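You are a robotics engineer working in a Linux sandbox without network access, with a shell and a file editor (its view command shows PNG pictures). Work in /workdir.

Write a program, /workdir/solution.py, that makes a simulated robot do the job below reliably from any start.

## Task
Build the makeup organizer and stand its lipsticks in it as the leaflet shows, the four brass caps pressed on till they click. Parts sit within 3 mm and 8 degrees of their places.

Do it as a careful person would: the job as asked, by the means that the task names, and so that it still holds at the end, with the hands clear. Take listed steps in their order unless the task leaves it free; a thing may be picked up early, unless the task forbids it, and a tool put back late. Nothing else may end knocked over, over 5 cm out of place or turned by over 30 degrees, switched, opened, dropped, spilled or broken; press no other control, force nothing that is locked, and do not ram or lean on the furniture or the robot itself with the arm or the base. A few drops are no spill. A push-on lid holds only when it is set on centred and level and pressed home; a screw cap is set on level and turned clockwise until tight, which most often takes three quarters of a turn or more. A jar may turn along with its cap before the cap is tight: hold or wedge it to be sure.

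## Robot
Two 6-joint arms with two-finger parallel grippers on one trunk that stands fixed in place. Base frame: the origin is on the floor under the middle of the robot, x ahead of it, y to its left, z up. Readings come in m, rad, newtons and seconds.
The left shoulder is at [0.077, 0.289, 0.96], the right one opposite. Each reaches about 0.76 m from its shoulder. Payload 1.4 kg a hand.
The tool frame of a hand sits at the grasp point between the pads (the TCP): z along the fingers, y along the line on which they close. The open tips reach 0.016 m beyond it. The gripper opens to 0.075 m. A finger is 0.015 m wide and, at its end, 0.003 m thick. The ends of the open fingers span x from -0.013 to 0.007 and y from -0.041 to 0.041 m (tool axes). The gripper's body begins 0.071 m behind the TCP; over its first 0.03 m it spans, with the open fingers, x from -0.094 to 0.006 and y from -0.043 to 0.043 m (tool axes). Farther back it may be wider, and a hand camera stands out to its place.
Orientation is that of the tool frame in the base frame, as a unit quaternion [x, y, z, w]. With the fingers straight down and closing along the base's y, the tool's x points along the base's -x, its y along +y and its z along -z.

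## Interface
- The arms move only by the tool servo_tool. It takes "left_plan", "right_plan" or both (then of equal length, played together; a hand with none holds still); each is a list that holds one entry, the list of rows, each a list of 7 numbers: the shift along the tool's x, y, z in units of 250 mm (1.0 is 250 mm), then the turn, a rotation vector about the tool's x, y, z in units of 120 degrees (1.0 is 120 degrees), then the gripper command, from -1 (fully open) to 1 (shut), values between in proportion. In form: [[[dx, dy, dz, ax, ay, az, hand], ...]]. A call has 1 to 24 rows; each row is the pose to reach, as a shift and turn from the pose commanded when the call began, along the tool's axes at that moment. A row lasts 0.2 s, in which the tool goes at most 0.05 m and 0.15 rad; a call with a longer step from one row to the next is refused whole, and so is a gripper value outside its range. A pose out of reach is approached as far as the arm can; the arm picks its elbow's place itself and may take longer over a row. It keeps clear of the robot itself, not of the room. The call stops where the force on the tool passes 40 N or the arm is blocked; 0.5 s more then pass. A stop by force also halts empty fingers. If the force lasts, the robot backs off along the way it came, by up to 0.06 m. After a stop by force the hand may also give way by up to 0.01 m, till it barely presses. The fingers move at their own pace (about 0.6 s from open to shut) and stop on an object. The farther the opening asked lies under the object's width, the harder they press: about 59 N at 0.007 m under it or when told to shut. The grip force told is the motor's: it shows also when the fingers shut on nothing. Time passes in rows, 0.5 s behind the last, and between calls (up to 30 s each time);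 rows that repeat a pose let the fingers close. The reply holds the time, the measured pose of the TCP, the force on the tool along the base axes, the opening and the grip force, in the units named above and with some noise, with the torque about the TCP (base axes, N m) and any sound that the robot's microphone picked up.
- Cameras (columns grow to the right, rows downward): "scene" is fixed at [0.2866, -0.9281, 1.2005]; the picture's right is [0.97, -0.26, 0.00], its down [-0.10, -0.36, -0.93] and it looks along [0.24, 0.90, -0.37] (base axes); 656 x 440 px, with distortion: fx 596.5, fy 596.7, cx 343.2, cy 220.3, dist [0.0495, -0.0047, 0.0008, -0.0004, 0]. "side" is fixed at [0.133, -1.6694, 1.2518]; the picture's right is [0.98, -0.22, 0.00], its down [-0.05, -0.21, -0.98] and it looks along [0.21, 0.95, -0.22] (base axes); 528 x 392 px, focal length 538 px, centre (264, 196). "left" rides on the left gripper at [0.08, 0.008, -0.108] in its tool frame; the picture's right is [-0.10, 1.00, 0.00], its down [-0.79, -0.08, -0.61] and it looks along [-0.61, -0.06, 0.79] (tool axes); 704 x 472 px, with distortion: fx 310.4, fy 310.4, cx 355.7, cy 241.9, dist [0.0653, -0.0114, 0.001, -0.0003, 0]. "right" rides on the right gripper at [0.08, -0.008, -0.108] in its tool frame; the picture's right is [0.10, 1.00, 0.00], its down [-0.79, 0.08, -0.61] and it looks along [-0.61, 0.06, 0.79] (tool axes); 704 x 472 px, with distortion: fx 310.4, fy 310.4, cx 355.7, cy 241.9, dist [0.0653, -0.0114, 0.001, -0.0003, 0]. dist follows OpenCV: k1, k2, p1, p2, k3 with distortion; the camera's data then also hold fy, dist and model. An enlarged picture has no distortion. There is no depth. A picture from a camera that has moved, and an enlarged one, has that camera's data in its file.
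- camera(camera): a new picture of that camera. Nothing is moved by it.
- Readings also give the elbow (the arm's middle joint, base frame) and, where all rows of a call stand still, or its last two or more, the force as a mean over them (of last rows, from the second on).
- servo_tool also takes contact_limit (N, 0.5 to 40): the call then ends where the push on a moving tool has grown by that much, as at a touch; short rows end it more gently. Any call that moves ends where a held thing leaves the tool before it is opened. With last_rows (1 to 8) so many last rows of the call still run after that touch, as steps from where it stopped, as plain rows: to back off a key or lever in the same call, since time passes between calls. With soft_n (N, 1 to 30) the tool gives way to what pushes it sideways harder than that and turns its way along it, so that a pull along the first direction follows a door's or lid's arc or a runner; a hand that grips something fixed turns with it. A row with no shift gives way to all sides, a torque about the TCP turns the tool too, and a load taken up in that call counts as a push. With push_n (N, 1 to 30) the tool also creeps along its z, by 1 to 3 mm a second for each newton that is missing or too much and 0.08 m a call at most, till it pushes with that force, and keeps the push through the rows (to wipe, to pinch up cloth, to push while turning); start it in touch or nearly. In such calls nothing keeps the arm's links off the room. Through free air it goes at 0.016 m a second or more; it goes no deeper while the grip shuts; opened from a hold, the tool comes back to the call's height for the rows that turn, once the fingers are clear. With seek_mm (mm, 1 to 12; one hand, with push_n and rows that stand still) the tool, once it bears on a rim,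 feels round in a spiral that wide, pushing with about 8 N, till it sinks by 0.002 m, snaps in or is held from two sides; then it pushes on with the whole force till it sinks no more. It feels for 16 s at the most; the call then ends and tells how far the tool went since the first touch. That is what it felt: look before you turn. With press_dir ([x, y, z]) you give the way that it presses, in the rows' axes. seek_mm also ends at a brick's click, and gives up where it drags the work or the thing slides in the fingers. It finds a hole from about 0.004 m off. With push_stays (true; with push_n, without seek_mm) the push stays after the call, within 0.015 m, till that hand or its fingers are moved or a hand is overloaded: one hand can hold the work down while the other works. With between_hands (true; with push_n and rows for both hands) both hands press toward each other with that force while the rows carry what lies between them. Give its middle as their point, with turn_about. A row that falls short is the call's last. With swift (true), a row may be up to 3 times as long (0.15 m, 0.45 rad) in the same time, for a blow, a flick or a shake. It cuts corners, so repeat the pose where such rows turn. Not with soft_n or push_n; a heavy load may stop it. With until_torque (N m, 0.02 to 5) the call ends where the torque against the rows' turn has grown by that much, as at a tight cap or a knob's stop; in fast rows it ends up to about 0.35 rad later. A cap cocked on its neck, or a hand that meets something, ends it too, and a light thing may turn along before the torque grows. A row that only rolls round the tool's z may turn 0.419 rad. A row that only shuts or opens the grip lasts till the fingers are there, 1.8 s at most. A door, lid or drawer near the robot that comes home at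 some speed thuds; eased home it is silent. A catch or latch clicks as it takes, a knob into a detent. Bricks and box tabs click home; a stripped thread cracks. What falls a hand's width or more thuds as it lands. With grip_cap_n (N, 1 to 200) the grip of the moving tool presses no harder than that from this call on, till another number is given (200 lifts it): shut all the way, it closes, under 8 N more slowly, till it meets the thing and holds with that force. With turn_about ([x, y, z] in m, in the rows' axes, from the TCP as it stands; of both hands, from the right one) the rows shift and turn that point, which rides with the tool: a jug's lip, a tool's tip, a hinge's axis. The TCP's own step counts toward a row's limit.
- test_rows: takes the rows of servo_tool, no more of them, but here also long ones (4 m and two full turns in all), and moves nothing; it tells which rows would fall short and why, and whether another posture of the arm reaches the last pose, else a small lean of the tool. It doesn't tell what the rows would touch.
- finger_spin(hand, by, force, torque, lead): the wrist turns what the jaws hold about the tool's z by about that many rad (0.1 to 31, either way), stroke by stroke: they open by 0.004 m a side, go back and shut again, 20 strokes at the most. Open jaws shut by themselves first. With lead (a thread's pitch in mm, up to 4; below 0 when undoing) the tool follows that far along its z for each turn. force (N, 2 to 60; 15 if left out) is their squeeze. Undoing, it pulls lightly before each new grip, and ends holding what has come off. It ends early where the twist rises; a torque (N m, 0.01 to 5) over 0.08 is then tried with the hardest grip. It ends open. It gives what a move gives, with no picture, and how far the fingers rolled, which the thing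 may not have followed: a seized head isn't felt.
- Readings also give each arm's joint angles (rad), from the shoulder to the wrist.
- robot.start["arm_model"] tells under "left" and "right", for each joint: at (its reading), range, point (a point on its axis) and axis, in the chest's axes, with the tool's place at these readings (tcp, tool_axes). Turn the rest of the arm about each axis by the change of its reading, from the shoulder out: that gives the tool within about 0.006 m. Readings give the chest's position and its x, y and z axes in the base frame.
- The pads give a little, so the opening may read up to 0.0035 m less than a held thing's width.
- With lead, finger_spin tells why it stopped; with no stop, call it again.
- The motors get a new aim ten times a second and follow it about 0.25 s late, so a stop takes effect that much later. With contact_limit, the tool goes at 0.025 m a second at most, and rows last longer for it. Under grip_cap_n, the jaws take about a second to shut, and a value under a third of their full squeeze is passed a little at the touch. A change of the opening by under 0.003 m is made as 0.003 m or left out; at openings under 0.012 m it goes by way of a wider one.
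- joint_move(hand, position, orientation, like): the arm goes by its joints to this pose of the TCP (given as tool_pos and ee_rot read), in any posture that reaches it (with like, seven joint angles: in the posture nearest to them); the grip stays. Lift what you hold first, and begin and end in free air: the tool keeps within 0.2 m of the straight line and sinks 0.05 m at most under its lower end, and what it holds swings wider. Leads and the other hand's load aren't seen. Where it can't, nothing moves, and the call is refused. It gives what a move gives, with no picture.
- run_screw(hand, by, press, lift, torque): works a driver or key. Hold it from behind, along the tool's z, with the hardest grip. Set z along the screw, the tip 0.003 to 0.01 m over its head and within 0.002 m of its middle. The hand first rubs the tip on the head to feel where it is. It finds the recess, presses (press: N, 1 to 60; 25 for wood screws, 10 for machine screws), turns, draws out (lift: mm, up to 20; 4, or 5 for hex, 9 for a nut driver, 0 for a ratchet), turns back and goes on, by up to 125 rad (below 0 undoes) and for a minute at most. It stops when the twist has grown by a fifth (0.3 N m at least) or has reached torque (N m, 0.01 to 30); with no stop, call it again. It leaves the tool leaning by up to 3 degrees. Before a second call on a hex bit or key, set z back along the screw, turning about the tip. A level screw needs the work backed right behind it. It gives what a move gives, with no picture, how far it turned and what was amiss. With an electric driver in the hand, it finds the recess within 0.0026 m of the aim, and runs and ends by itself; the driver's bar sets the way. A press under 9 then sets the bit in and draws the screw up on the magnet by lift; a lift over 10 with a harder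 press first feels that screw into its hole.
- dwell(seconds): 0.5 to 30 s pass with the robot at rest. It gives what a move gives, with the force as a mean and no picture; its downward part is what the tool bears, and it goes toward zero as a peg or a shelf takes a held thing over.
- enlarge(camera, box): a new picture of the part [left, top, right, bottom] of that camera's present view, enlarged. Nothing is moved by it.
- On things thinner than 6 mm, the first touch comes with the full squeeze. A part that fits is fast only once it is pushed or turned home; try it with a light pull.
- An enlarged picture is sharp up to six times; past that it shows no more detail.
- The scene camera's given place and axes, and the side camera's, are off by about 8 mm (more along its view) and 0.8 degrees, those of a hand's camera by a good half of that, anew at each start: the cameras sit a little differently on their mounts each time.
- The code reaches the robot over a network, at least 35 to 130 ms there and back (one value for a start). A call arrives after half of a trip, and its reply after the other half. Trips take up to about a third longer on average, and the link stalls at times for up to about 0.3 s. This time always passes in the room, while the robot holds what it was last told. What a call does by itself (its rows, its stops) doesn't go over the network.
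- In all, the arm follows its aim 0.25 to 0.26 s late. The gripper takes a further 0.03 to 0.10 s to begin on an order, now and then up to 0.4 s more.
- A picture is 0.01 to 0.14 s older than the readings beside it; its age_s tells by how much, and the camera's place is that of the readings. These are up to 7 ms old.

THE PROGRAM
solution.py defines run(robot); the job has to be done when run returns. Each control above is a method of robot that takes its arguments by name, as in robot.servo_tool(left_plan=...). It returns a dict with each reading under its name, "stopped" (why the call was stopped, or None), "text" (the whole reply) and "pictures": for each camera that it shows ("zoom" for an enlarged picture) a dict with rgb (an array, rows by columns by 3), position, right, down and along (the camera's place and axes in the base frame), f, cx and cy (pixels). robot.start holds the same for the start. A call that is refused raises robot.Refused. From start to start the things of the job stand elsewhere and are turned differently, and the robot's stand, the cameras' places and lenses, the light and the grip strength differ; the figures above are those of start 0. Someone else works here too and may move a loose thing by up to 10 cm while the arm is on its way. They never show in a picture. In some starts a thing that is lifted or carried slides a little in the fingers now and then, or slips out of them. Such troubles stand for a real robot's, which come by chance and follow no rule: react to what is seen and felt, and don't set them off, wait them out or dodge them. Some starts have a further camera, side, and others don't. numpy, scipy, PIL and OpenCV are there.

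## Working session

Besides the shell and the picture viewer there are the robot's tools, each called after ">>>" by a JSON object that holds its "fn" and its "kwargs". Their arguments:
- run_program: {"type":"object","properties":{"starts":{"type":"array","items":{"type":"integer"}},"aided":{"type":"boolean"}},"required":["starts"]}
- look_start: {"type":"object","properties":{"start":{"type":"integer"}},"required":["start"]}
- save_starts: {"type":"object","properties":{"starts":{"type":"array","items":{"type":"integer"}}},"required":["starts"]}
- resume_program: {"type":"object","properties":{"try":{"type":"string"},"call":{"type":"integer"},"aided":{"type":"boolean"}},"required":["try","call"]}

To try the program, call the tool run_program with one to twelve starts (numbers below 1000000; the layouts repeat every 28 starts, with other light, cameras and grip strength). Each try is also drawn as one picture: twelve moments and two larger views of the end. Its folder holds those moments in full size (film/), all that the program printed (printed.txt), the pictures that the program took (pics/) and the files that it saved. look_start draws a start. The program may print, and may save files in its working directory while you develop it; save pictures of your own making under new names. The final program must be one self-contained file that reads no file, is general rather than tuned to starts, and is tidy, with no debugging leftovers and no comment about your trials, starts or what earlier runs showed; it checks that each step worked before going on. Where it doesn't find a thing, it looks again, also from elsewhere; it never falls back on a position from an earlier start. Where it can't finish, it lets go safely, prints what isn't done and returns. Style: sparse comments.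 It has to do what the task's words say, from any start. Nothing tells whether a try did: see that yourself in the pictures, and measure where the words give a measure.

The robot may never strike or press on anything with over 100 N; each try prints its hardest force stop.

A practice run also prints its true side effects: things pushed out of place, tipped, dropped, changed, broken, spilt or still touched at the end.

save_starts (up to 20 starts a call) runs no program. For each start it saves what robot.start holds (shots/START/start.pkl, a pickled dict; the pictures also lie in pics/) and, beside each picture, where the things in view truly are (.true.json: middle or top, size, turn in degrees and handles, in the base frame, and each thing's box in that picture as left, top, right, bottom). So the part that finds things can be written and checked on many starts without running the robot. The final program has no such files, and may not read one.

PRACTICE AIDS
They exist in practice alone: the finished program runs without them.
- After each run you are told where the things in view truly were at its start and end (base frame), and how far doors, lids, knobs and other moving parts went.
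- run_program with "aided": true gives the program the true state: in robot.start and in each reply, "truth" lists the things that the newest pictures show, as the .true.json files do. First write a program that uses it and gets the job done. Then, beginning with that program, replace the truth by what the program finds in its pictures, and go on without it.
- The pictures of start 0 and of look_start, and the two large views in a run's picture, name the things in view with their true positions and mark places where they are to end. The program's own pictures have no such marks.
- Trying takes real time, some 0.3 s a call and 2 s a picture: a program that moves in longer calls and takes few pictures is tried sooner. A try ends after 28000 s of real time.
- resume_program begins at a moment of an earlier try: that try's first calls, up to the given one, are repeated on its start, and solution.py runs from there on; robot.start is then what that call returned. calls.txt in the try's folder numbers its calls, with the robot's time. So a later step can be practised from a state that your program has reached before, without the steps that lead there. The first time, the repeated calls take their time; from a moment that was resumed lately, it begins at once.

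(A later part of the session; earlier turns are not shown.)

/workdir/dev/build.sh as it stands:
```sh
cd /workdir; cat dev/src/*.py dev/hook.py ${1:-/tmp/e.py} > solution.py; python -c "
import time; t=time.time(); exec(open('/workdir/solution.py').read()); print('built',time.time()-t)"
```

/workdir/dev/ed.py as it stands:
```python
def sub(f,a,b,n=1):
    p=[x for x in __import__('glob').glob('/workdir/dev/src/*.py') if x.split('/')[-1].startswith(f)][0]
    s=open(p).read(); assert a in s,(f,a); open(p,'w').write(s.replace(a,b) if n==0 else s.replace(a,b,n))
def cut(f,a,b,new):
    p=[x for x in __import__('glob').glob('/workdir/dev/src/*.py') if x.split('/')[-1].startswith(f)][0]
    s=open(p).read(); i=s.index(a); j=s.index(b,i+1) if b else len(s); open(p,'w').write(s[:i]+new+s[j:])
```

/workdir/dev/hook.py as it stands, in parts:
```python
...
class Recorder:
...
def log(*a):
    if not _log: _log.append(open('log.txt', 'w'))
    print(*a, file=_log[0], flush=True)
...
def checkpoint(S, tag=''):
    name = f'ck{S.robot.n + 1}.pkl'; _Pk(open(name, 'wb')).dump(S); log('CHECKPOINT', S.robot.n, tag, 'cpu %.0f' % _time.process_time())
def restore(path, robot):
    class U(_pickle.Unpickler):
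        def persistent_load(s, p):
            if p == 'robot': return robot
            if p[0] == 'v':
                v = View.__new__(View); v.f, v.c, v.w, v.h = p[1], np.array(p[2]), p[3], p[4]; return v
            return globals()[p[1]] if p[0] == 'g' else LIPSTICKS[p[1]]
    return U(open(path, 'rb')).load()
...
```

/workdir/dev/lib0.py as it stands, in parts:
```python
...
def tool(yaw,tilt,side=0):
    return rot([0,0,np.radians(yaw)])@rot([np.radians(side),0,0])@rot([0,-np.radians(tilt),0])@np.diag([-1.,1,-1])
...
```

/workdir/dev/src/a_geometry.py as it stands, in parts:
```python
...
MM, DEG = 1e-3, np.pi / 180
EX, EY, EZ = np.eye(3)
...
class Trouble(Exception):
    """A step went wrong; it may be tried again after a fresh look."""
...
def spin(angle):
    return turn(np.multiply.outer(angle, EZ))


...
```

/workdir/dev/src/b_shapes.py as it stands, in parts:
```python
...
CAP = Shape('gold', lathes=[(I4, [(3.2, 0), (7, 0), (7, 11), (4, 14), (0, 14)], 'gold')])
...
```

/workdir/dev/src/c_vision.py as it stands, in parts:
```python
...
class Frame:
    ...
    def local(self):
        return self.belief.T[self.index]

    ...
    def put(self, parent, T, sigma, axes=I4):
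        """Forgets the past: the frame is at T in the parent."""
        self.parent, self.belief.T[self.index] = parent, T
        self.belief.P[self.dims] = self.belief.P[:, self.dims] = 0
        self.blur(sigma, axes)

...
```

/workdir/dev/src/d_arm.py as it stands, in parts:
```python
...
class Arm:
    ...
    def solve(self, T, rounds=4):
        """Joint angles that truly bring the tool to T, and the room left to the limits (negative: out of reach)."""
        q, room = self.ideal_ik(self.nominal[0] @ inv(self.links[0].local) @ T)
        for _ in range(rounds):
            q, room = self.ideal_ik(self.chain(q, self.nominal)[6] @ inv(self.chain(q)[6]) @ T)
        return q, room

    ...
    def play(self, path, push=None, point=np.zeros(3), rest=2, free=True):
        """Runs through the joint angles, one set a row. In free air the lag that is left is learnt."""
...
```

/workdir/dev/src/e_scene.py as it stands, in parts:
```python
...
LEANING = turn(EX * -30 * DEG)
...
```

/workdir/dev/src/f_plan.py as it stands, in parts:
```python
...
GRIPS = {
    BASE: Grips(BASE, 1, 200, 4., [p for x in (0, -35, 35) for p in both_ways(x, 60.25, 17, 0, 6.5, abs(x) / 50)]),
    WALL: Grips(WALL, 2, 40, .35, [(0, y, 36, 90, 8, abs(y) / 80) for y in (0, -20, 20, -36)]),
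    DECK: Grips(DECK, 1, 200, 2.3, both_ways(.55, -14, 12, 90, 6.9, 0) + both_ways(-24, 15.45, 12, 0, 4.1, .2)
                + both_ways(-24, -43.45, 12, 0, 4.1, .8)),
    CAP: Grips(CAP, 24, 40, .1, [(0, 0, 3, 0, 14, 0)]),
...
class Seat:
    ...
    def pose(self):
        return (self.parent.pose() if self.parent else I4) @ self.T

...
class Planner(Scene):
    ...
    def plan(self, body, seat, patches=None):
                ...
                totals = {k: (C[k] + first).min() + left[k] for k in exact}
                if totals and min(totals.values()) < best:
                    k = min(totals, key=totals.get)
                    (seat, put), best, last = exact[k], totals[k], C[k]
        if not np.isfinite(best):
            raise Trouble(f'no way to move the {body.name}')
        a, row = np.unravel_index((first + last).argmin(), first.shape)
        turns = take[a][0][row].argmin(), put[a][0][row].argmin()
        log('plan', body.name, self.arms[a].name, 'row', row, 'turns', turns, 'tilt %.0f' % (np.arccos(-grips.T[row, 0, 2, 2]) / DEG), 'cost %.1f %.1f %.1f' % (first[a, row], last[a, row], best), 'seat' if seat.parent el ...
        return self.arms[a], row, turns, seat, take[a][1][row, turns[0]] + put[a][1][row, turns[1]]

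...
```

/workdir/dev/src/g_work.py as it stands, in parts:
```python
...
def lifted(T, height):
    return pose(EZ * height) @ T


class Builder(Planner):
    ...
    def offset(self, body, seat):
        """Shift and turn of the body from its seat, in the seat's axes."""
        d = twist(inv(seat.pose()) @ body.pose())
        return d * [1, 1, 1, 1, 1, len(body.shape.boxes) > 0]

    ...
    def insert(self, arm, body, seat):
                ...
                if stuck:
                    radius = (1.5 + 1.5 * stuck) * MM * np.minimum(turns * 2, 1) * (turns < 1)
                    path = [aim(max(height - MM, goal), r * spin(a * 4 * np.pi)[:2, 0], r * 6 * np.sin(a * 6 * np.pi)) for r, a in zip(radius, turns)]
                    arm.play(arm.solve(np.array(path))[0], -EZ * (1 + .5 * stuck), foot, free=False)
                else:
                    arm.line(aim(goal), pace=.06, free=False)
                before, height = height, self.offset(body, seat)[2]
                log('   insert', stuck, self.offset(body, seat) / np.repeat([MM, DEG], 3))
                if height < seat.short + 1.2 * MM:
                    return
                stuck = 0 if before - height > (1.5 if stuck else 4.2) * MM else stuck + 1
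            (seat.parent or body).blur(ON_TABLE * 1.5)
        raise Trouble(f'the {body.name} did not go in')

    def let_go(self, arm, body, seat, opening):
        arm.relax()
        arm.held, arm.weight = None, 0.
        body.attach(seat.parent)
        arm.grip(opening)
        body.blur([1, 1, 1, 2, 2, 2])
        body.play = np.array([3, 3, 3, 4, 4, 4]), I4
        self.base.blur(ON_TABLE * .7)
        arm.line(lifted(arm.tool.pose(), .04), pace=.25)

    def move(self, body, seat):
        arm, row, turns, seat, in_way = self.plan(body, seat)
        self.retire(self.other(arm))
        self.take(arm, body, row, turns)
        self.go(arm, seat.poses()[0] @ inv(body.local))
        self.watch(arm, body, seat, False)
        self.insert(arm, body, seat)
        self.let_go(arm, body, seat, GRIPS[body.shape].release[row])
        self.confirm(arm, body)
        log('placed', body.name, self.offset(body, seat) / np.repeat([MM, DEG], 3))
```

View /tmp/m.png

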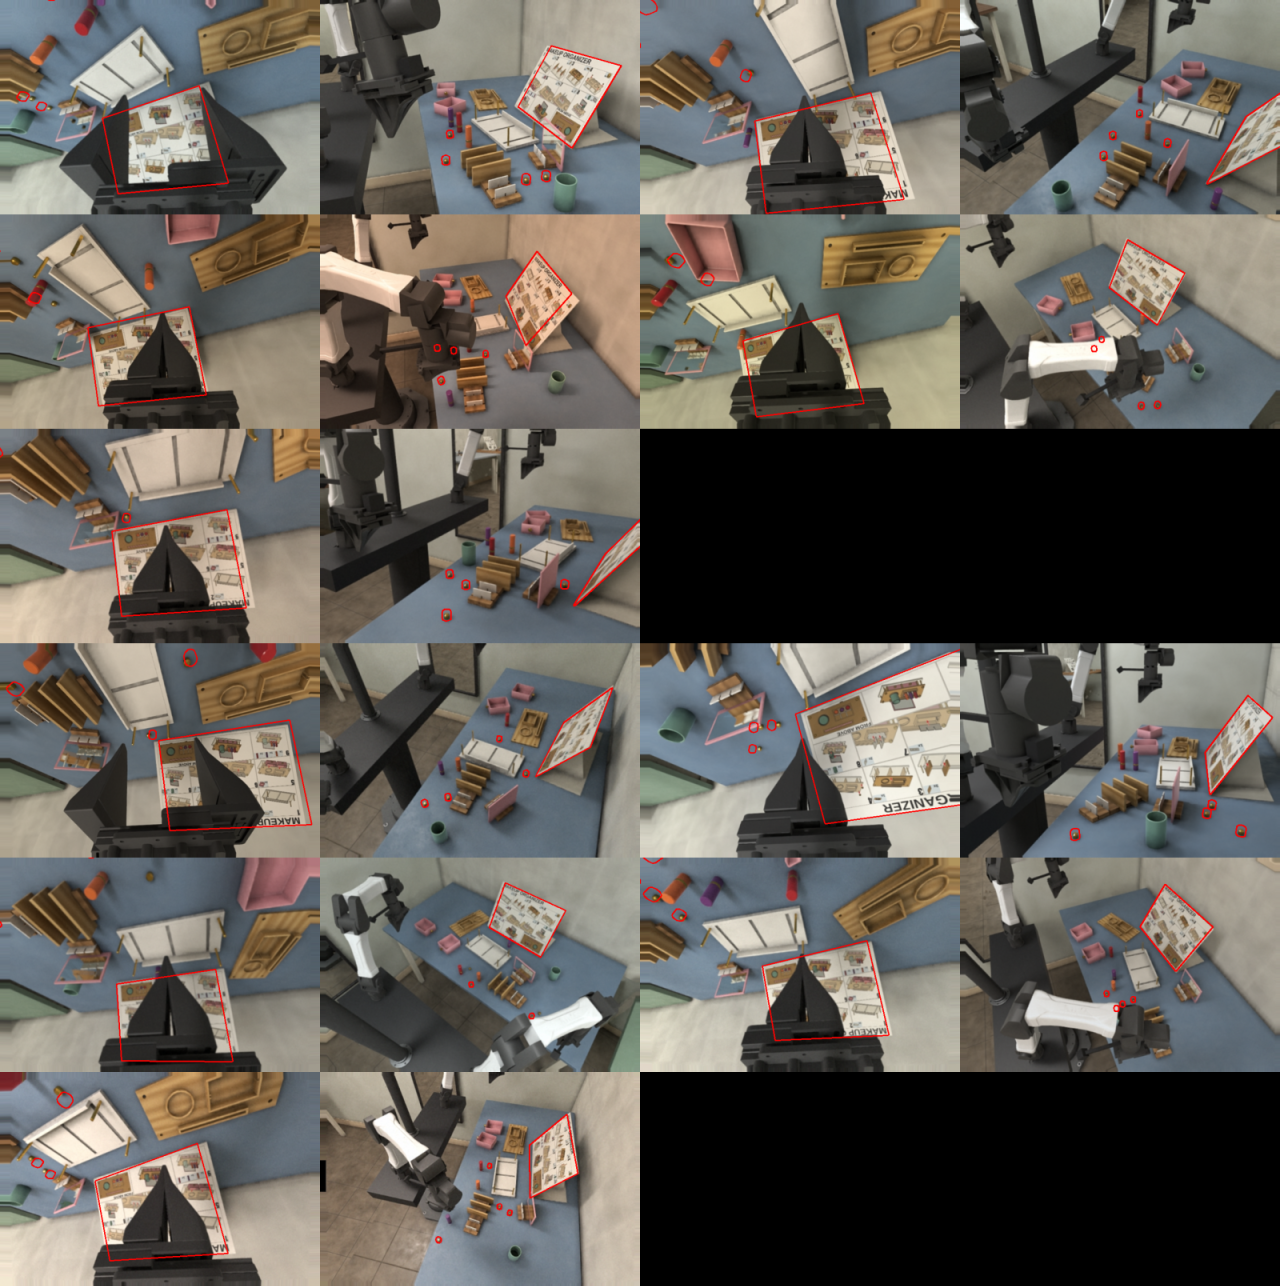

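```bash
cd /workdir; PYTHONPATH=dev python - <<'E'
from ed import *
sub('g',"    def let_go(self",'''    def press(self, arm, cap, seat):
        """Pushes the held cap down its rod, harder and harder, till it clicks."""
        for force in (5, 10, 15, 20, 25, 30):
            T = lifted(arm.tool.pose(), 0)
            reply = arm.play([arm.solve(T)[0]] * 3, -EZ * force, cap.local[:3, 3], free=False)
            log('   press', force, self.offset(cap, seat) / np.repeat([MM, DEG], 3), reply[arm.name + '_mean force'], [l for l in reply['text'].split('\\n') if 'left_' not in l and 'right_' not in l and 'chest' not in l], [k for k in reply if 'sound' in k])
            if 'click' in reply['text']:
                return
        raise Trouble('the cap did not click')

    def let_go(self''')
sub('g',"""                if height < seat.short + 1.2 * MM:
                    return
""","""                if height < seat.short + 1.2 * MM or body.shape is CAP and height < 5 * MM:
                    return
""")
sub('g',"""        self.let_go(arm, body, seat, GRIPS""","""        if body.shape is CAP and seat.parent:
            self.press(arm, body, seat)
        self.let_go(arm, body, seat, GRIPS""")
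sub('f',"'turns', turns,","'turns', int(turns[0]), int(turns[1]),")
E
cat > /tmp/e.py <<'E'
def load(path,robot):
    S=restore('/workdir/runs/'+path,robot); robot.n=int(path.split('ck')[1][:-4])-1
    class R: start=tape0(path.split('/')[0])
    F=Builder(R)
    for k,v in F.__dict__.items(): S.__dict__.setdefault(k,v)
    for a,b in zip(S.arms,F.arms):
        for k,v in b.__dict__.items(): a.__dict__.setdefault(k,v)
    return S,F
def tape0(run):
    r=_pickle.load(open('/workdir/shots/0/start.pkl','rb')); return r
def reseat(S,F):
    m=dict(zip(F.bodies,S.bodies)); S.seats={m[b]:s for b,s in F.seats.items()}
    for s in S.seats.values(): s.parent=m[s.parent]
def run(robot):
    robot=Recorder(robot); S,F=load('011_start0/ck134.pkl',robot); reseat(S,F)
    S.leaflet.put(None,pose([.79,-.02,.745])@spin(-1.5)@LEANING,0)
    S.lipsticks[2].known=True
    try:
        for b in S.caps:
            S.move(b,S.seats[b]); checkpoint(S,b.name)
    except Trouble as t: print('TROUBLE',t)
E
sed -n '1,/^def run/p' /tmp/e.py | head -n -1 >> dev/hook.py; sed -i '1,/^    for s in S.seats/d' /tmp/e.py; sh dev/build.sh
```

```text
built 0.9665615558624268
```

>>> {"fn": "resume_program", "kwargs": {"try": "011_start0", "call": 133, "aided": true}}

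```text
start 0: the program ran to its end; ended at 281 s after 27 calls; force stops 0; side effects: mo cap is still touched; picture: runs/013_start0/film.png
truly, at the start (base frame, m): organizer base middle [0.602, -0.023, 0.78], turned -78.0 degrees; bamboo wall panel middle [0.464, -0.219, 0.773], turned -83.0 degrees; bamboo wall panel middle [0.469, -0.264, 0.773], turned -83.0 degrees; bamboo wall panel middle [0.475, -0.309, 0.773], turned -83.0 degrees; organizer deck middle [0.642, 0.331, 0.755], turned -94.0 degrees; small pink drawer middle [0.47, 0.469, 0.763], turned -10.0 degrees; small pink drawer middle [0.457, 0.236, 0.763], turned 124.0 degrees; long divider middle [0.641, -0.252, 0.762], turned -3.0 degrees; short divider middle [0.48, -0.348, 0.762], turned -83.0 degrees; short divider middle [0.485, -0.388, 0.762], turned -83.0 degrees; framed mirror panel middle [0.681, -0.254, 0.8], turned -93.0 degrees; green brush cup middle [0.612, -0.446, 0.777], turned 54.0 degrees; red lipstick tube middle [0.451, 0.023, 0.778], turned -92.0 degrees; purple lipstick tube middle [0.43, 0.079, 0.778], turned 45.0 degrees; orange lipstick tube middle [0.459, -0.099, 0.778], turned -102.0 degrees; brass rod cap middle [0.411, -0.007, 0.747], turned -62.0 degrees
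truly, at the end (base frame, m): organizer base middle [0.602, -0.023, 0.78], turned -78.0 degrees; bamboo wall panel middle [0.623, -0.121, 0.776], turned -78.0 degrees; bamboo wall panel middle [0.603, -0.022, 0.776], turned -78.0 degrees; bamboo wall panel middle [0.581, 0.075, 0.776], turned -78.0 degrees; organizer deck middle [0.601, -0.022, 0.819], turned -78.0 degrees; small pink drawer middle [0.47, 0.469, 0.763], turned -10.0 degrees; small pink drawer middle [0.457, 0.236, 0.763], turned 124.0 degrees; long divider middle [0.641, -0.252, 0.762], turned -3.0 degrees; short divider middle [0.48, -0.348, 0.762], turned -83.0 degrees; short divider middle [0.485, -0.387, 0.762], turned -83.0 degrees; framed mirror panel middle [0.681, -0.254, 0.8], turned -93.0 degrees; green brush cup middle [0.612, -0.446, 0.777], turned 54.0 degrees; red lipstick tube middle [0.451, 0.023, 0.778], turned -92.0 degrees; purple lipstick tube middle [0.43, 0.079, 0.778], turned 45.0 degrees; orange lipstick tube middle [0.459, -0.099, 0.778], turned -102.0 degrees; brass rod cap middle [0.676, -0.132, 0.819], turned -50.0 degrees
TROUBLE the right arm was stopped: stopped in row 5 (right hand): the arm was blocked; the commanded pose is now the measured one
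```

```bash
cd /workdir; grep -v "guess\|sense\|  look" runs/013_start0/log.txt | cut -c1-260 | tail -60; cat runs/013_start0/printed.txt | tail; wc dev/src/*
```

```text
plan cap right row 10 turns 0 6 tilt 54 cost 1.0 1.3 2.3 seat []
   refit wall
  picture 137
  picture 139
took cap miss 1.1 gap 13.2 38.7
   in hand [-0.94  0.02  0.35  0.   -0.06 -0.16]
  picture 143
   in hand [ 0.05  0.05 -0.54 -0.06 -5.03  0.24]
  picture 146
   watch [-1.8  -2.34 24.47 -2.7   0.3  -0.  ] sd [0.16 0.89 0.16 1.04 0.88 1.42]
  picture 151
   watch [-0.25  0.   14.17 -1.45 -0.68  0.  ] sd [0.09 0.65 0.1  0.73 0.51 1.34]
  picture 152
   scene [-0.24  0.09 14.13 -1.41 -0.87  0.  ] sd [0.08 0.16 0.07 0.68 0.48 1.34]
   insert 0 [ 0.48 -0.04  5.88  0.33 -0.01 -0.  ]
   insert 1 [-0.56 -1.21  2.02 -0.08  0.18  0.  ]
   press 5 [-0.45 -2.58  0.93 -0.63  0.14  0.  ] [-6.39, -2.45, 4.65] ['time_s: 279.1', "right joints allow a turn about the tool's z of: [1.92, -2.094]"] []
TROUBLE the right arm was stopped: stopped in row 5 (right hand): the arm was blocked; the commanded pose is now the measured one
   92   379  2526 dev/src/a_geometry.py
  232  2064 13544 dev/src/b_shapes.py
  296  1966 15401 dev/src/c_vision.py
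  250  1690 13585 dev/src/d_arm.py
  282  1879 16256 dev/src/e_scene.py
  246  2049 14953 dev/src/f_plan.py
  185  1023  8707 dev/src/g_work.py
 1583 11050 84972 total
```

```bash
cd /workdir; cat dev/src/a_geometry.py dev/src/b_shapes.py
```

```text
"""Builds the makeup organizer of the leaflet and stands the lipsticks in it.

One Kalman filter holds the errors of the arms and cameras and the poses of all things. It is fed by fitting the
things' edges to the pictures. Grasps, regrasps and paths are planned on that model, and each step is checked in it.
"""
import itertools

import cv2
import numpy as np
from scipy.spatial import ConvexHull
from scipy.spatial.transform import Rotation

MM, DEG = 1e-3, np.pi / 180
EX, EY, EZ = np.eye(3)
I4 = np.eye(4)
TABLE = 0.74
RANDOM = np.random.default_rng(0)


class Trouble(Exception):
    """A step went wrong; it may be tried again after a fresh look."""


# ---------------------------------------------------------------- rigid motions

def unit(v):
    return v / np.maximum(np.linalg.norm(v, axis=-1, keepdims=True), 1e-12)


def skew(v):
    return (np.asarray(v, float) @ np.array([[0, 0, 0, 0, 0, -1, 0, 1, 0], [0, 0, 1, 0, 0, 0, -1, 0, 0],
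                                             [0, -1, 0, 1, 0, 0, 0, 0, 0]])).reshape(np.shape(v) + (3,))


def pose(p=(0, 0, 0), R=np.eye(3)):
    T = np.zeros(np.broadcast_shapes(np.shape(p)[:-1], np.shape(R)[:-2]) + (4, 4))
    T[..., :3, :3], T[..., :3, 3], T[..., 3, 3] = R, p, 1
    return T


def turn(v):
    K, a = skew(v), np.linalg.norm(v, axis=-1)[..., None, None] + 1e-12
    return pose(R=np.eye(3) + np.sin(a) / a * K + (1 - np.cos(a)) / a ** 2 * K @ K)


def spin(angle):
    return turn(np.multiply.outer(angle, EZ))


def mm(x, y, z):
    return pose(np.array([x, y, z]) * MM)


def step(d):
    """The motion of a small twist: shift, then rotation vector."""
    return pose(d[..., :3] + np.cross(d[..., 3:], d[..., :3]) / 2, turn(d[..., 3:])[..., :3, :3])


def twist(T):
    w = Rotation.from_matrix(T[..., :3, :3]).as_rotvec()
    return np.concatenate([T[..., :3, 3], w], -1)


def inv(T):
    R = np.swapaxes(T[..., :3, :3], -1, -2)
    return pose(-(R @ T[..., :3, 3:])[..., 0], R)


def apply(T, X):
    """Points X (m, 3) under one pose or a stack of poses."""
    return X @ np.swapaxes(T[..., :3, :3], -1, -2) + (T[..., None, :3, 3] if np.ndim(X) > 1 else T[..., :3, 3])


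def adjoint(T):
    A = np.zeros((6, 6))
    A[:3, :3] = A[3:, 3:] = T[:3, :3]
    A[:3, 3:] = skew(T[:3, 3]) @ T[:3, :3]
    return A


def heading(T):
    return np.arctan2(T[..., 1, 0], T[..., 0, 0])


def wrap(angle):
    return (angle + np.pi) % (2 * np.pi) - np.pi


def thin(count, most):
    return np.unique(np.linspace(0, count - 1, min(count, most)).astype(int))


# ---------------------------------------------------------------- shapes (sizes in mm)

# Log red/green and blue/green against the table's, their spreads, and the range of log brightness.
COLOURS = {
    'table': (0, 0, .035, .035, -1.0, .5),
    'white': (.17, -.19, .045, .055, -.3, 1.5),
    'paper': (.17, -.21, .05, .07, -.1, 1.5),
    'wood': (.37, -.51, .05, .085, -1.1, .5),
    'gold': (.31, -.82, .08, .16, -1.0, .7),
    'pink': (.48, -.07, .075, .045, -.7, .6),
    'green': (-.12, -.20, .04, .055, -1.4, .4),
    'red': (1.15, -.02, .22, .08, -1.2, .1),
    'purple': (.56, .37, .11, .11, -1.0, .2),
    'orange': (.72, -.55, .075, .10, -.9, .3),
    'dark': (.14, -.14, .06, .06, -3.0, -.4),
}
NAMES = list(COLOURS)


def segment(a, b, pitch):
    n = max(2, int(np.linalg.norm(b - a) / pitch + .6))
    return a + (np.arange(n)[:, None] + .5) / n * (b - a)


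class Shape:
    """Boxes, convex hulls and turned profiles, with their edges as rows: point, tangent, two normals, id, colour."""

    def __init__(self, colour, boxes=(), lathes=(), hulls=(), lines=(), bevel=.5, pitch=2.):
        self.colour, self.bevel, self.pitch, self.rows = colour, bevel * MM, pitch * MM, []
        self.boxes = np.array(boxes, float).reshape(-1, 3, 2) * MM
        self.lathes = [(T, np.array(profile, float) * MM, tint) for T, profile, tint in lathes]
        self.corners = [np.array(list(itertools.product(*b))) for b in self.boxes] + [np.array(h) * MM for h in hulls]
        faces = [np.unique(ConvexHull(c).equations.round(6), axis=0) for c in self.corners]
        most = max([len(f) for f in faces], default=1)
        self.planes = np.array([np.resize(f, (most, 4)) for f in faces]).reshape(-1, most, 4)
        for box in self.boxes:
            self.add_box(box)
        for T, profile, tint in self.lathes:
            self.add_circles(T, profile, tint)
        for a, b, n1, n2 in lines:
            a, b = np.array(a) * MM, np.array(b) * MM
            self.add(segment(a, b, self.pitch), unit(b - a), n1, n2, colour)
        self.edges = np.vstack(self.rows or [np.zeros((0, 14))])
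        cloud = [self.edges[:, :3]]
        for c, planes in list(zip(self.corners, faces))[len(self.boxes):]:
            cloud += [c] + [segment(a, b, 4 * MM) for a, b in itertools.combinations(c, 2)
                            if (abs(np.c_[[a, b], [1, 1]] @ planes.T).max(0) < 1e-5).sum() > 1]
        for T, profile, _ in self.lathes:
            ring = spin(np.arange(12) * 30 * DEG)[:, :3, 0] * profile[:, 0].max()
            cloud += [apply(T, ring + EZ * h) for h in np.arange(profile[:, 1].min(), profile[:, 1].max(), 6 * MM)]
        cloud = np.vstack(cloud)
        self.low, self.high = cloud.min(0), cloud.max(0)
        self.centre, self.radius = (self.low + self.high) / 2, np.linalg.norm(self.high - self.low) / 2
        self.hull = cloud[ConvexHull(cloud).vertices]
        cell = np.clip(self.radius / 8, 3 * MM, 9 * MM)
        self.cloud = np.vstack([self.hull[thin(len(self.hull), 40)],
                                cloud[np.unique(np.round(cloud / cell), axis=0, return_index=True)[1]]])
        inner = RANDOM.uniform(self.low, self.high, (1200, 3))
        self.inner = inner[self.distance(inner) <= 0]
        self.bulk = np.vstack(self.corners or [self.hull])

    def add(self, P, tangent, n1, n2, colour):
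        tail = [len(self.rows), NAMES.index(colour)]
        self.rows.append(np.hstack([P] + [np.broadcast_to(x, (len(P), np.shape(x)[-1])) for x in (tangent, n1, n2, tail)]))

    def add_box(self, box):
        for k, si, sj in itertools.product(range(3), (0, 1), (0, 1)):
            i, j = (k + 1) % 3, (k + 2) % 3
            ends = np.zeros((2, 3))
            ends[:, k], ends[:, i], ends[:, j] = box[k], box[i, si], box[j, sj]
            P, u, v = segment(*ends, self.pitch), np.eye(3)[i] * (2 * si - 1), np.eye(3)[j] * (2 * sj - 1)
            beside = (P[:, None] + .2 * MM * np.array([u - v, v - u, u + v]))[:, :, None]
            buried = ((beside > self.boxes[..., 0]) & (beside < self.boxes[..., 1])).all(3).any((1, 2))
            self.add(P[~buried], np.eye(3)[k], u, v, self.colour)

    def add_circles(self, T, profile, colour):
        normals, R = unit(np.diff(profile, axis=0)[:, ::-1] * [1, -1]), T[:3, :3].T
        for k, (r, h) in enumerate(profile):
            if r > 0:
                n = 20 if r < 5 * MM else 36 if r < 15 * MM else 72
                out = spin(np.arange(n) * 2 * np.pi / n)[:, :3, 0]
                n1, n2 = (out * a + EZ * b for a, b in normals[np.clip([k - 1, k], 0, len(normals) - 1)])
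                self.add(apply(T, out * r + EZ * h), np.cross(EZ, out) @ R, n1 @ R, n2 @ R, colour)

    def outline(self, eye):
        """The edges that show from the eye: point, tangent, outward normal (zero on creases), id, colour."""
        E = self.edges
        front = np.einsum('ikj,ij->ik', E[:, 6:12].reshape(-1, 2, 3), eye - E[:, :3]) > 0
        E, rim = E[front.any(1)], (front[:, :1] ^ front[:, 1:])[front.any(1)]
        both = E[:, 6:9] + E[:, 9:12]
        out = unit(np.cross(E[:, 3:6], eye - E[:, :3]))
        out *= np.sign((out * both).sum(1, keepdims=True))
        rounded = self.bevel * (np.where(rim, out, unit(both)) - both) * (E[:, 12:13] < 12 * len(self.boxes))
        rows = [np.hstack([E[:, :3] + rounded, E[:, 3:6], out * rim, E[:, 12:]])]
        for T, profile, colour in self.lathes:
            e = apply(inv(T), eye)
            for (r0, h0), (r1, h1) in zip(profile, profile[1:]):
                c = (r0 + (e[2] - h0) * (r1 - r0) / (h1 - h0)) / np.hypot(e[0], e[1]) if h1 > h0 + MM else 1
                for a in np.arctan2(e[1], e[0]) + np.arccos(c) * np.array([1, -1]) if abs(c) < 1 else ():
                    u = np.array([np.cos(a), np.sin(a), 0])
                    A, B = apply(T, np.array([u * r0 + EZ * h0, u * r1 + EZ * h1]))
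                    P = segment(A, B, 1.2 * MM)
                    tail = [*unit(B - A), *T[:3, :3] @ u, len(self.rows) + len(rows), NAMES.index(colour)]
                    rows.append(np.hstack([P, np.tile(tail, (len(P), 1))]))
        return np.vstack(rows)

    def hides(self, eye, X, grow=0.):
        """Which of the points X lie behind this shape."""
        d = X - eye
        far = 1 - (MM + 2 * grow) / np.linalg.norm(d, axis=1)
        with np.errstate(all='ignore'):
            slope = np.tensordot(d, self.planes[..., :3], (1, 2))
            t = -(self.planes[..., :3] @ eye + self.planes[..., 3] + self.bevel * .45 + .05 * MM - grow) / slope
            enter, leave = np.where(slope < 0, t, 0).max(2), np.where(slope >= 0, t, 9).min(2)
            hit = ((enter < leave) & (enter > 0) & (enter < far[:, None])).any(1)
            for T, profile, _ in self.lathes:
                e, u = apply(inv(T), eye), d @ T[:3, :3]
                for (r0, h0), (r1, h1) in zip(profile, profile[1:]):
                    if h0 == h1:
                        t = (h0 - e[2]) / u[:, 2]
                        r = np.hypot(e[0] + t * u[:, 0], e[1] + t * u[:, 1])
                        hit |= (t > 0) & (t < far) & (r > min(r0, r1)) & (r < max(r0, r1) - .1 * MM + grow)
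                        continue
                    k = (r1 - r0) / (h1 - h0)
                    r, w = r0 + (grow - .1 * MM) * np.sign(h1 - h0) + k * (e[2] - h0), k * u[:, 2]
                    a, b, c = u[:, 0] ** 2 + u[:, 1] ** 2 - w * w, u[:, :2] @ e[:2] - r * w, e[:2] @ e[:2] - r * r
                    for t in (-b + np.sqrt(b * b - a * c) * np.array([[1], [-1]])) / a:
                        h = e[2] + t * u[:, 2]
                        hit |= (t > 0) & (t < far) & (h > min(h0, h1)) & (h < max(h0, h1))
        return hit

    def outside(self, X):
        """Distance of the points from the bounding box."""
        return np.linalg.norm(np.maximum(np.maximum(self.low - X, X - self.high), 0), axis=-1)

    def distance(self, X):
        d = (np.tensordot(X, self.planes[..., :3], (1, 2)) + self.planes[..., 3]).max(2).min(1, initial=1.)
        for T, profile, _ in self.lathes:
            P, h = apply(inv(T), X), profile[:, 1]
            radial = np.hypot(P[:, 0], P[:, 1]) - profile[:, 0].max()
            d = np.minimum(d, np.maximum(radial, abs(P[:, 2] - (h.max() + h.min()) / 2) - np.ptp(h) / 2))
        return d

    def solids(self):
        """Corner points of each convex piece."""
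        ring = spin(np.arange(12) * 30 * DEG)[:, :3, 0]
        return self.corners + [apply(T, np.vstack([ring * r + EZ * h for r, h in p])) for T, p, _ in self.lathes]


class Ball:
    """A piece of an arm."""
    centre, radius = np.zeros(3), 46 * MM
    cloud = unit(np.array([p for p in itertools.product((-1, 0, 1), repeat=3) if any(p)])) * radius

    def distance(self, X):
        return np.linalg.norm(X, axis=-1) - self.radius

    outside = distance

    def solids(self):
        return [self.cloud]


def slotted(x0, x1, y, floor, top, slots):
    xs = [x0] + [x + s * half for x, half in slots for s in (-1, 1)] + [x1]
    return [(a, b, -y, y, floor, top) for a, b in zip(xs[::2], xs[1::2])]


def fence(x, y, a, b, wall_x, wall_y, z0, z1):
    return [(x - a - wall_x, x + a + wall_x, y - b - wall_y, y - b, z0, z1), (x - a - wall_x, x - a, y - b, y + b, z0, z1),
            (x - a - wall_x, x + a + wall_x, y + b, y + b + wall_y, z0, z1), (x + a, x + a + wall_x, y - b, y + b, z0, z1)]


def lipstick_shape(colour):
    return Shape(colour, lathes=[(I4, [(0, 0), (10, 0), (10, 23.5)], colour), (I4, [(10.3, 23.5), (10.3, 29)], 'gold'),
                                 (I4, [(10, 29), (10, 75.5), (9.4, 76), (0, 76)], colour)])


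def finger_shape(side):
    """A finger about its inner face, in the tool's axes. Each section gives z, back x, front x and the two thicknesses."""
    sections = [(16, 7, -9, 3, 3), (-11, 7, -27, 6.3, 4), (-34, 7, -47, 16, 10), (-50, 7, -95, 25, 27), (-71, 7, -95, 29, 29)]
    rings = [[(x, y * side, z) for x, thick in ((back, a), (front, b)) for y in (0, thick)] for z, back, front, a, b in sections]
    return Shape('dark', hulls=[a + b for a, b in zip(rings, rings[1:])], bevel=0)


def finger_edges():
    """The outline of the open fingers as the hand's camera sees it."""
    lines = [((6.05, 39.6, 11.85), (6.2, 43.4, -10), EX, (0, 1, .3)), ((6.25, 44.8, -14.7), (6.4, 55, -39.4), EX, (0, 1, .3)),
             ((-12.9, 36.8, 8), (-27.4, 36.8, -13), -EY, (-.82, 0, .57))]
    return Shape('dark', lines=[np.array(line) * [1, side, 1] for line in lines for side in (1, -1)], bevel=0)


# A part's frame is under its middle; x runs to the right as seen from the organizer's front, y to its back.
RODS = [(x, y) for y in (50, -50) for x in (122, -122)]
GROOVES = (100, 0, -100)
BASE = Shape('white', [(-135, 135, -65, 65, 2.7, 8), (-135, 135, -65, -55.4, 8, 14), (-135, 135, 55.4, 65, 8, 14),
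                       (-104, 104, 57, 63.5, 14, 37.5)] + slotted(-135, 135, 55.4, 8, 14, [(x, 4.5) for x in GROOVES[::-1]]),
             [(mm(x, y, 0), [(2.9, 14), (2.9, 78.8), (1.7, 80), (0, 80)], 'gold') for x, y in RODS])
DECK = Shape('wood', [(-135, 135, -65, 65, 0, 8)] + fence(-42, -14, 41.9, 27.4, 4.1, 4.1, 8, 30)
             + fence(0, 46, 70.7, 2.9, 4.1, 5.2, 8, 24)
             + [(x, x + 2.8, y, y + 2.2, 8, 29.3) for x in (-83.9, -2.9) for y in (-18.1, -12.1)],
             [(mm(x, y, 0), [(3.6, 8.01), (3.6, 8)], 'wood') for x, y in RODS]
             + [(mm(58, -12, 0), [(29.4, 8), (29.4, 17.6), (25.7, 17.6), (25.7, 8)], 'wood')])
WALL = Shape('wood', [(-4, 4, -55, 55, 0, 56)], pitch=1.5)
LONG = Shape('white', [(-41.5, 41.5, -1.5, 1.5, 0, 17)] + slotted(-41.5, 41.5, 1.5, 17, 34, [(-14.4, 1.8), (14.4, 1.8)]),
             bevel=.2, pitch=1.)
SHORT = Shape('white', [(-1.5, 1.5, -27, 27, 17, 34), (-1.5, 1.5, -27, -1.8, 0, 17), (-1.5, 1.5, 1.8, 27, 0, 17)],
              bevel=.2, pitch=1.)
MIRROR = Shape('pink', [(-70, 70, -2.5, 2.5, 0, 110)], pitch=1.5)
MIRROR.inner = MIRROR.inner[((abs(MIRROR.inner[:, 0]) > 64 * MM) | (MIRROR.inner[:, 2] > 104 * MM)) & (MIRROR.inner[:, 2] > 15 * MM)]
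DRAWER = Shape('pink', [(-45, 45, -46.5, 61.7, 0, 2)] + fence(0, 7.6, 42.2, 51.3, 2.8, 2.8, 2, 47),
               [(mm(0, -46.5, 23) @ turn(EX * 90 * DEG), [(3.9, 0), (3.9, 7.5), (7.8, 7.5), (7.8, 13.5), (5.8, 15.5), (0, 15.5)],
                 'gold')], bevel=1.)
CUP = Shape('green', lathes=[(I4, [(0, 0), (25, 0), (25, 75), (22, 75), (22, 4), (0, 4)], 'green')])
CAP = Shape('gold', lathes=[(I4, [(3.2, 0), (7, 0), (7, 11), (4, 14), (0, 14)], 'gold')])
WALL_RACK = Shape('wood', [(-20, 190, -35, 35, 0, 5)]
                  + slotted(-20, 190, 35, 5, 14.3, [(0, 5), (45, 5), (90, 5), (130, 2.3), (170, 2.3)]))
MIRROR_RACK = Shape('wood', [(-20, 60, -40, 40, 0, 5)] + slotted(-20, 60, 40, 5, 14.3, [(0, 2.3), (40, 3.4)]))
LEAFLET = Shape('white', [(-200, 200, 0, 3, 0, 300)], pitch=5.)
LEAFLET.colour = 'paper'
FINGERS = {side: finger_shape(side) for side in (1, -1)}
FINGER_EDGES = finger_edges()
PALM = Shape('dark', bevel=0, hulls=[list(itertools.product(*box)) for box in (
    ((-94, 8), (-50, 50), (-84, -69)), ((-20, 8), (-42, 42), (-69, -56)), ((-78, -10), (-34, 34), (-170, -84)),
    ((-92, -70), (-22, 22), (-108, -84)), ((-10, 80), (-14, 14), (-124, -112)))]
    + [[(x, y, z) for x, z in ((70, -115), (90, -100), (105, -120), (85, -135)) for y in (-21, 21)]])
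LIPSTICKS = [lipstick_shape(colour) for colour in ('red', 'purple', 'orange')]
BALL = Ball()
TABLETOP = Shape('table', [(150, 1200, -1000, 1000, 700, 740)], pitch=500.)
PEDESTAL = Shape('dark', [(-100, 140, -400, 400, 860, 920)], pitch=10.)
```

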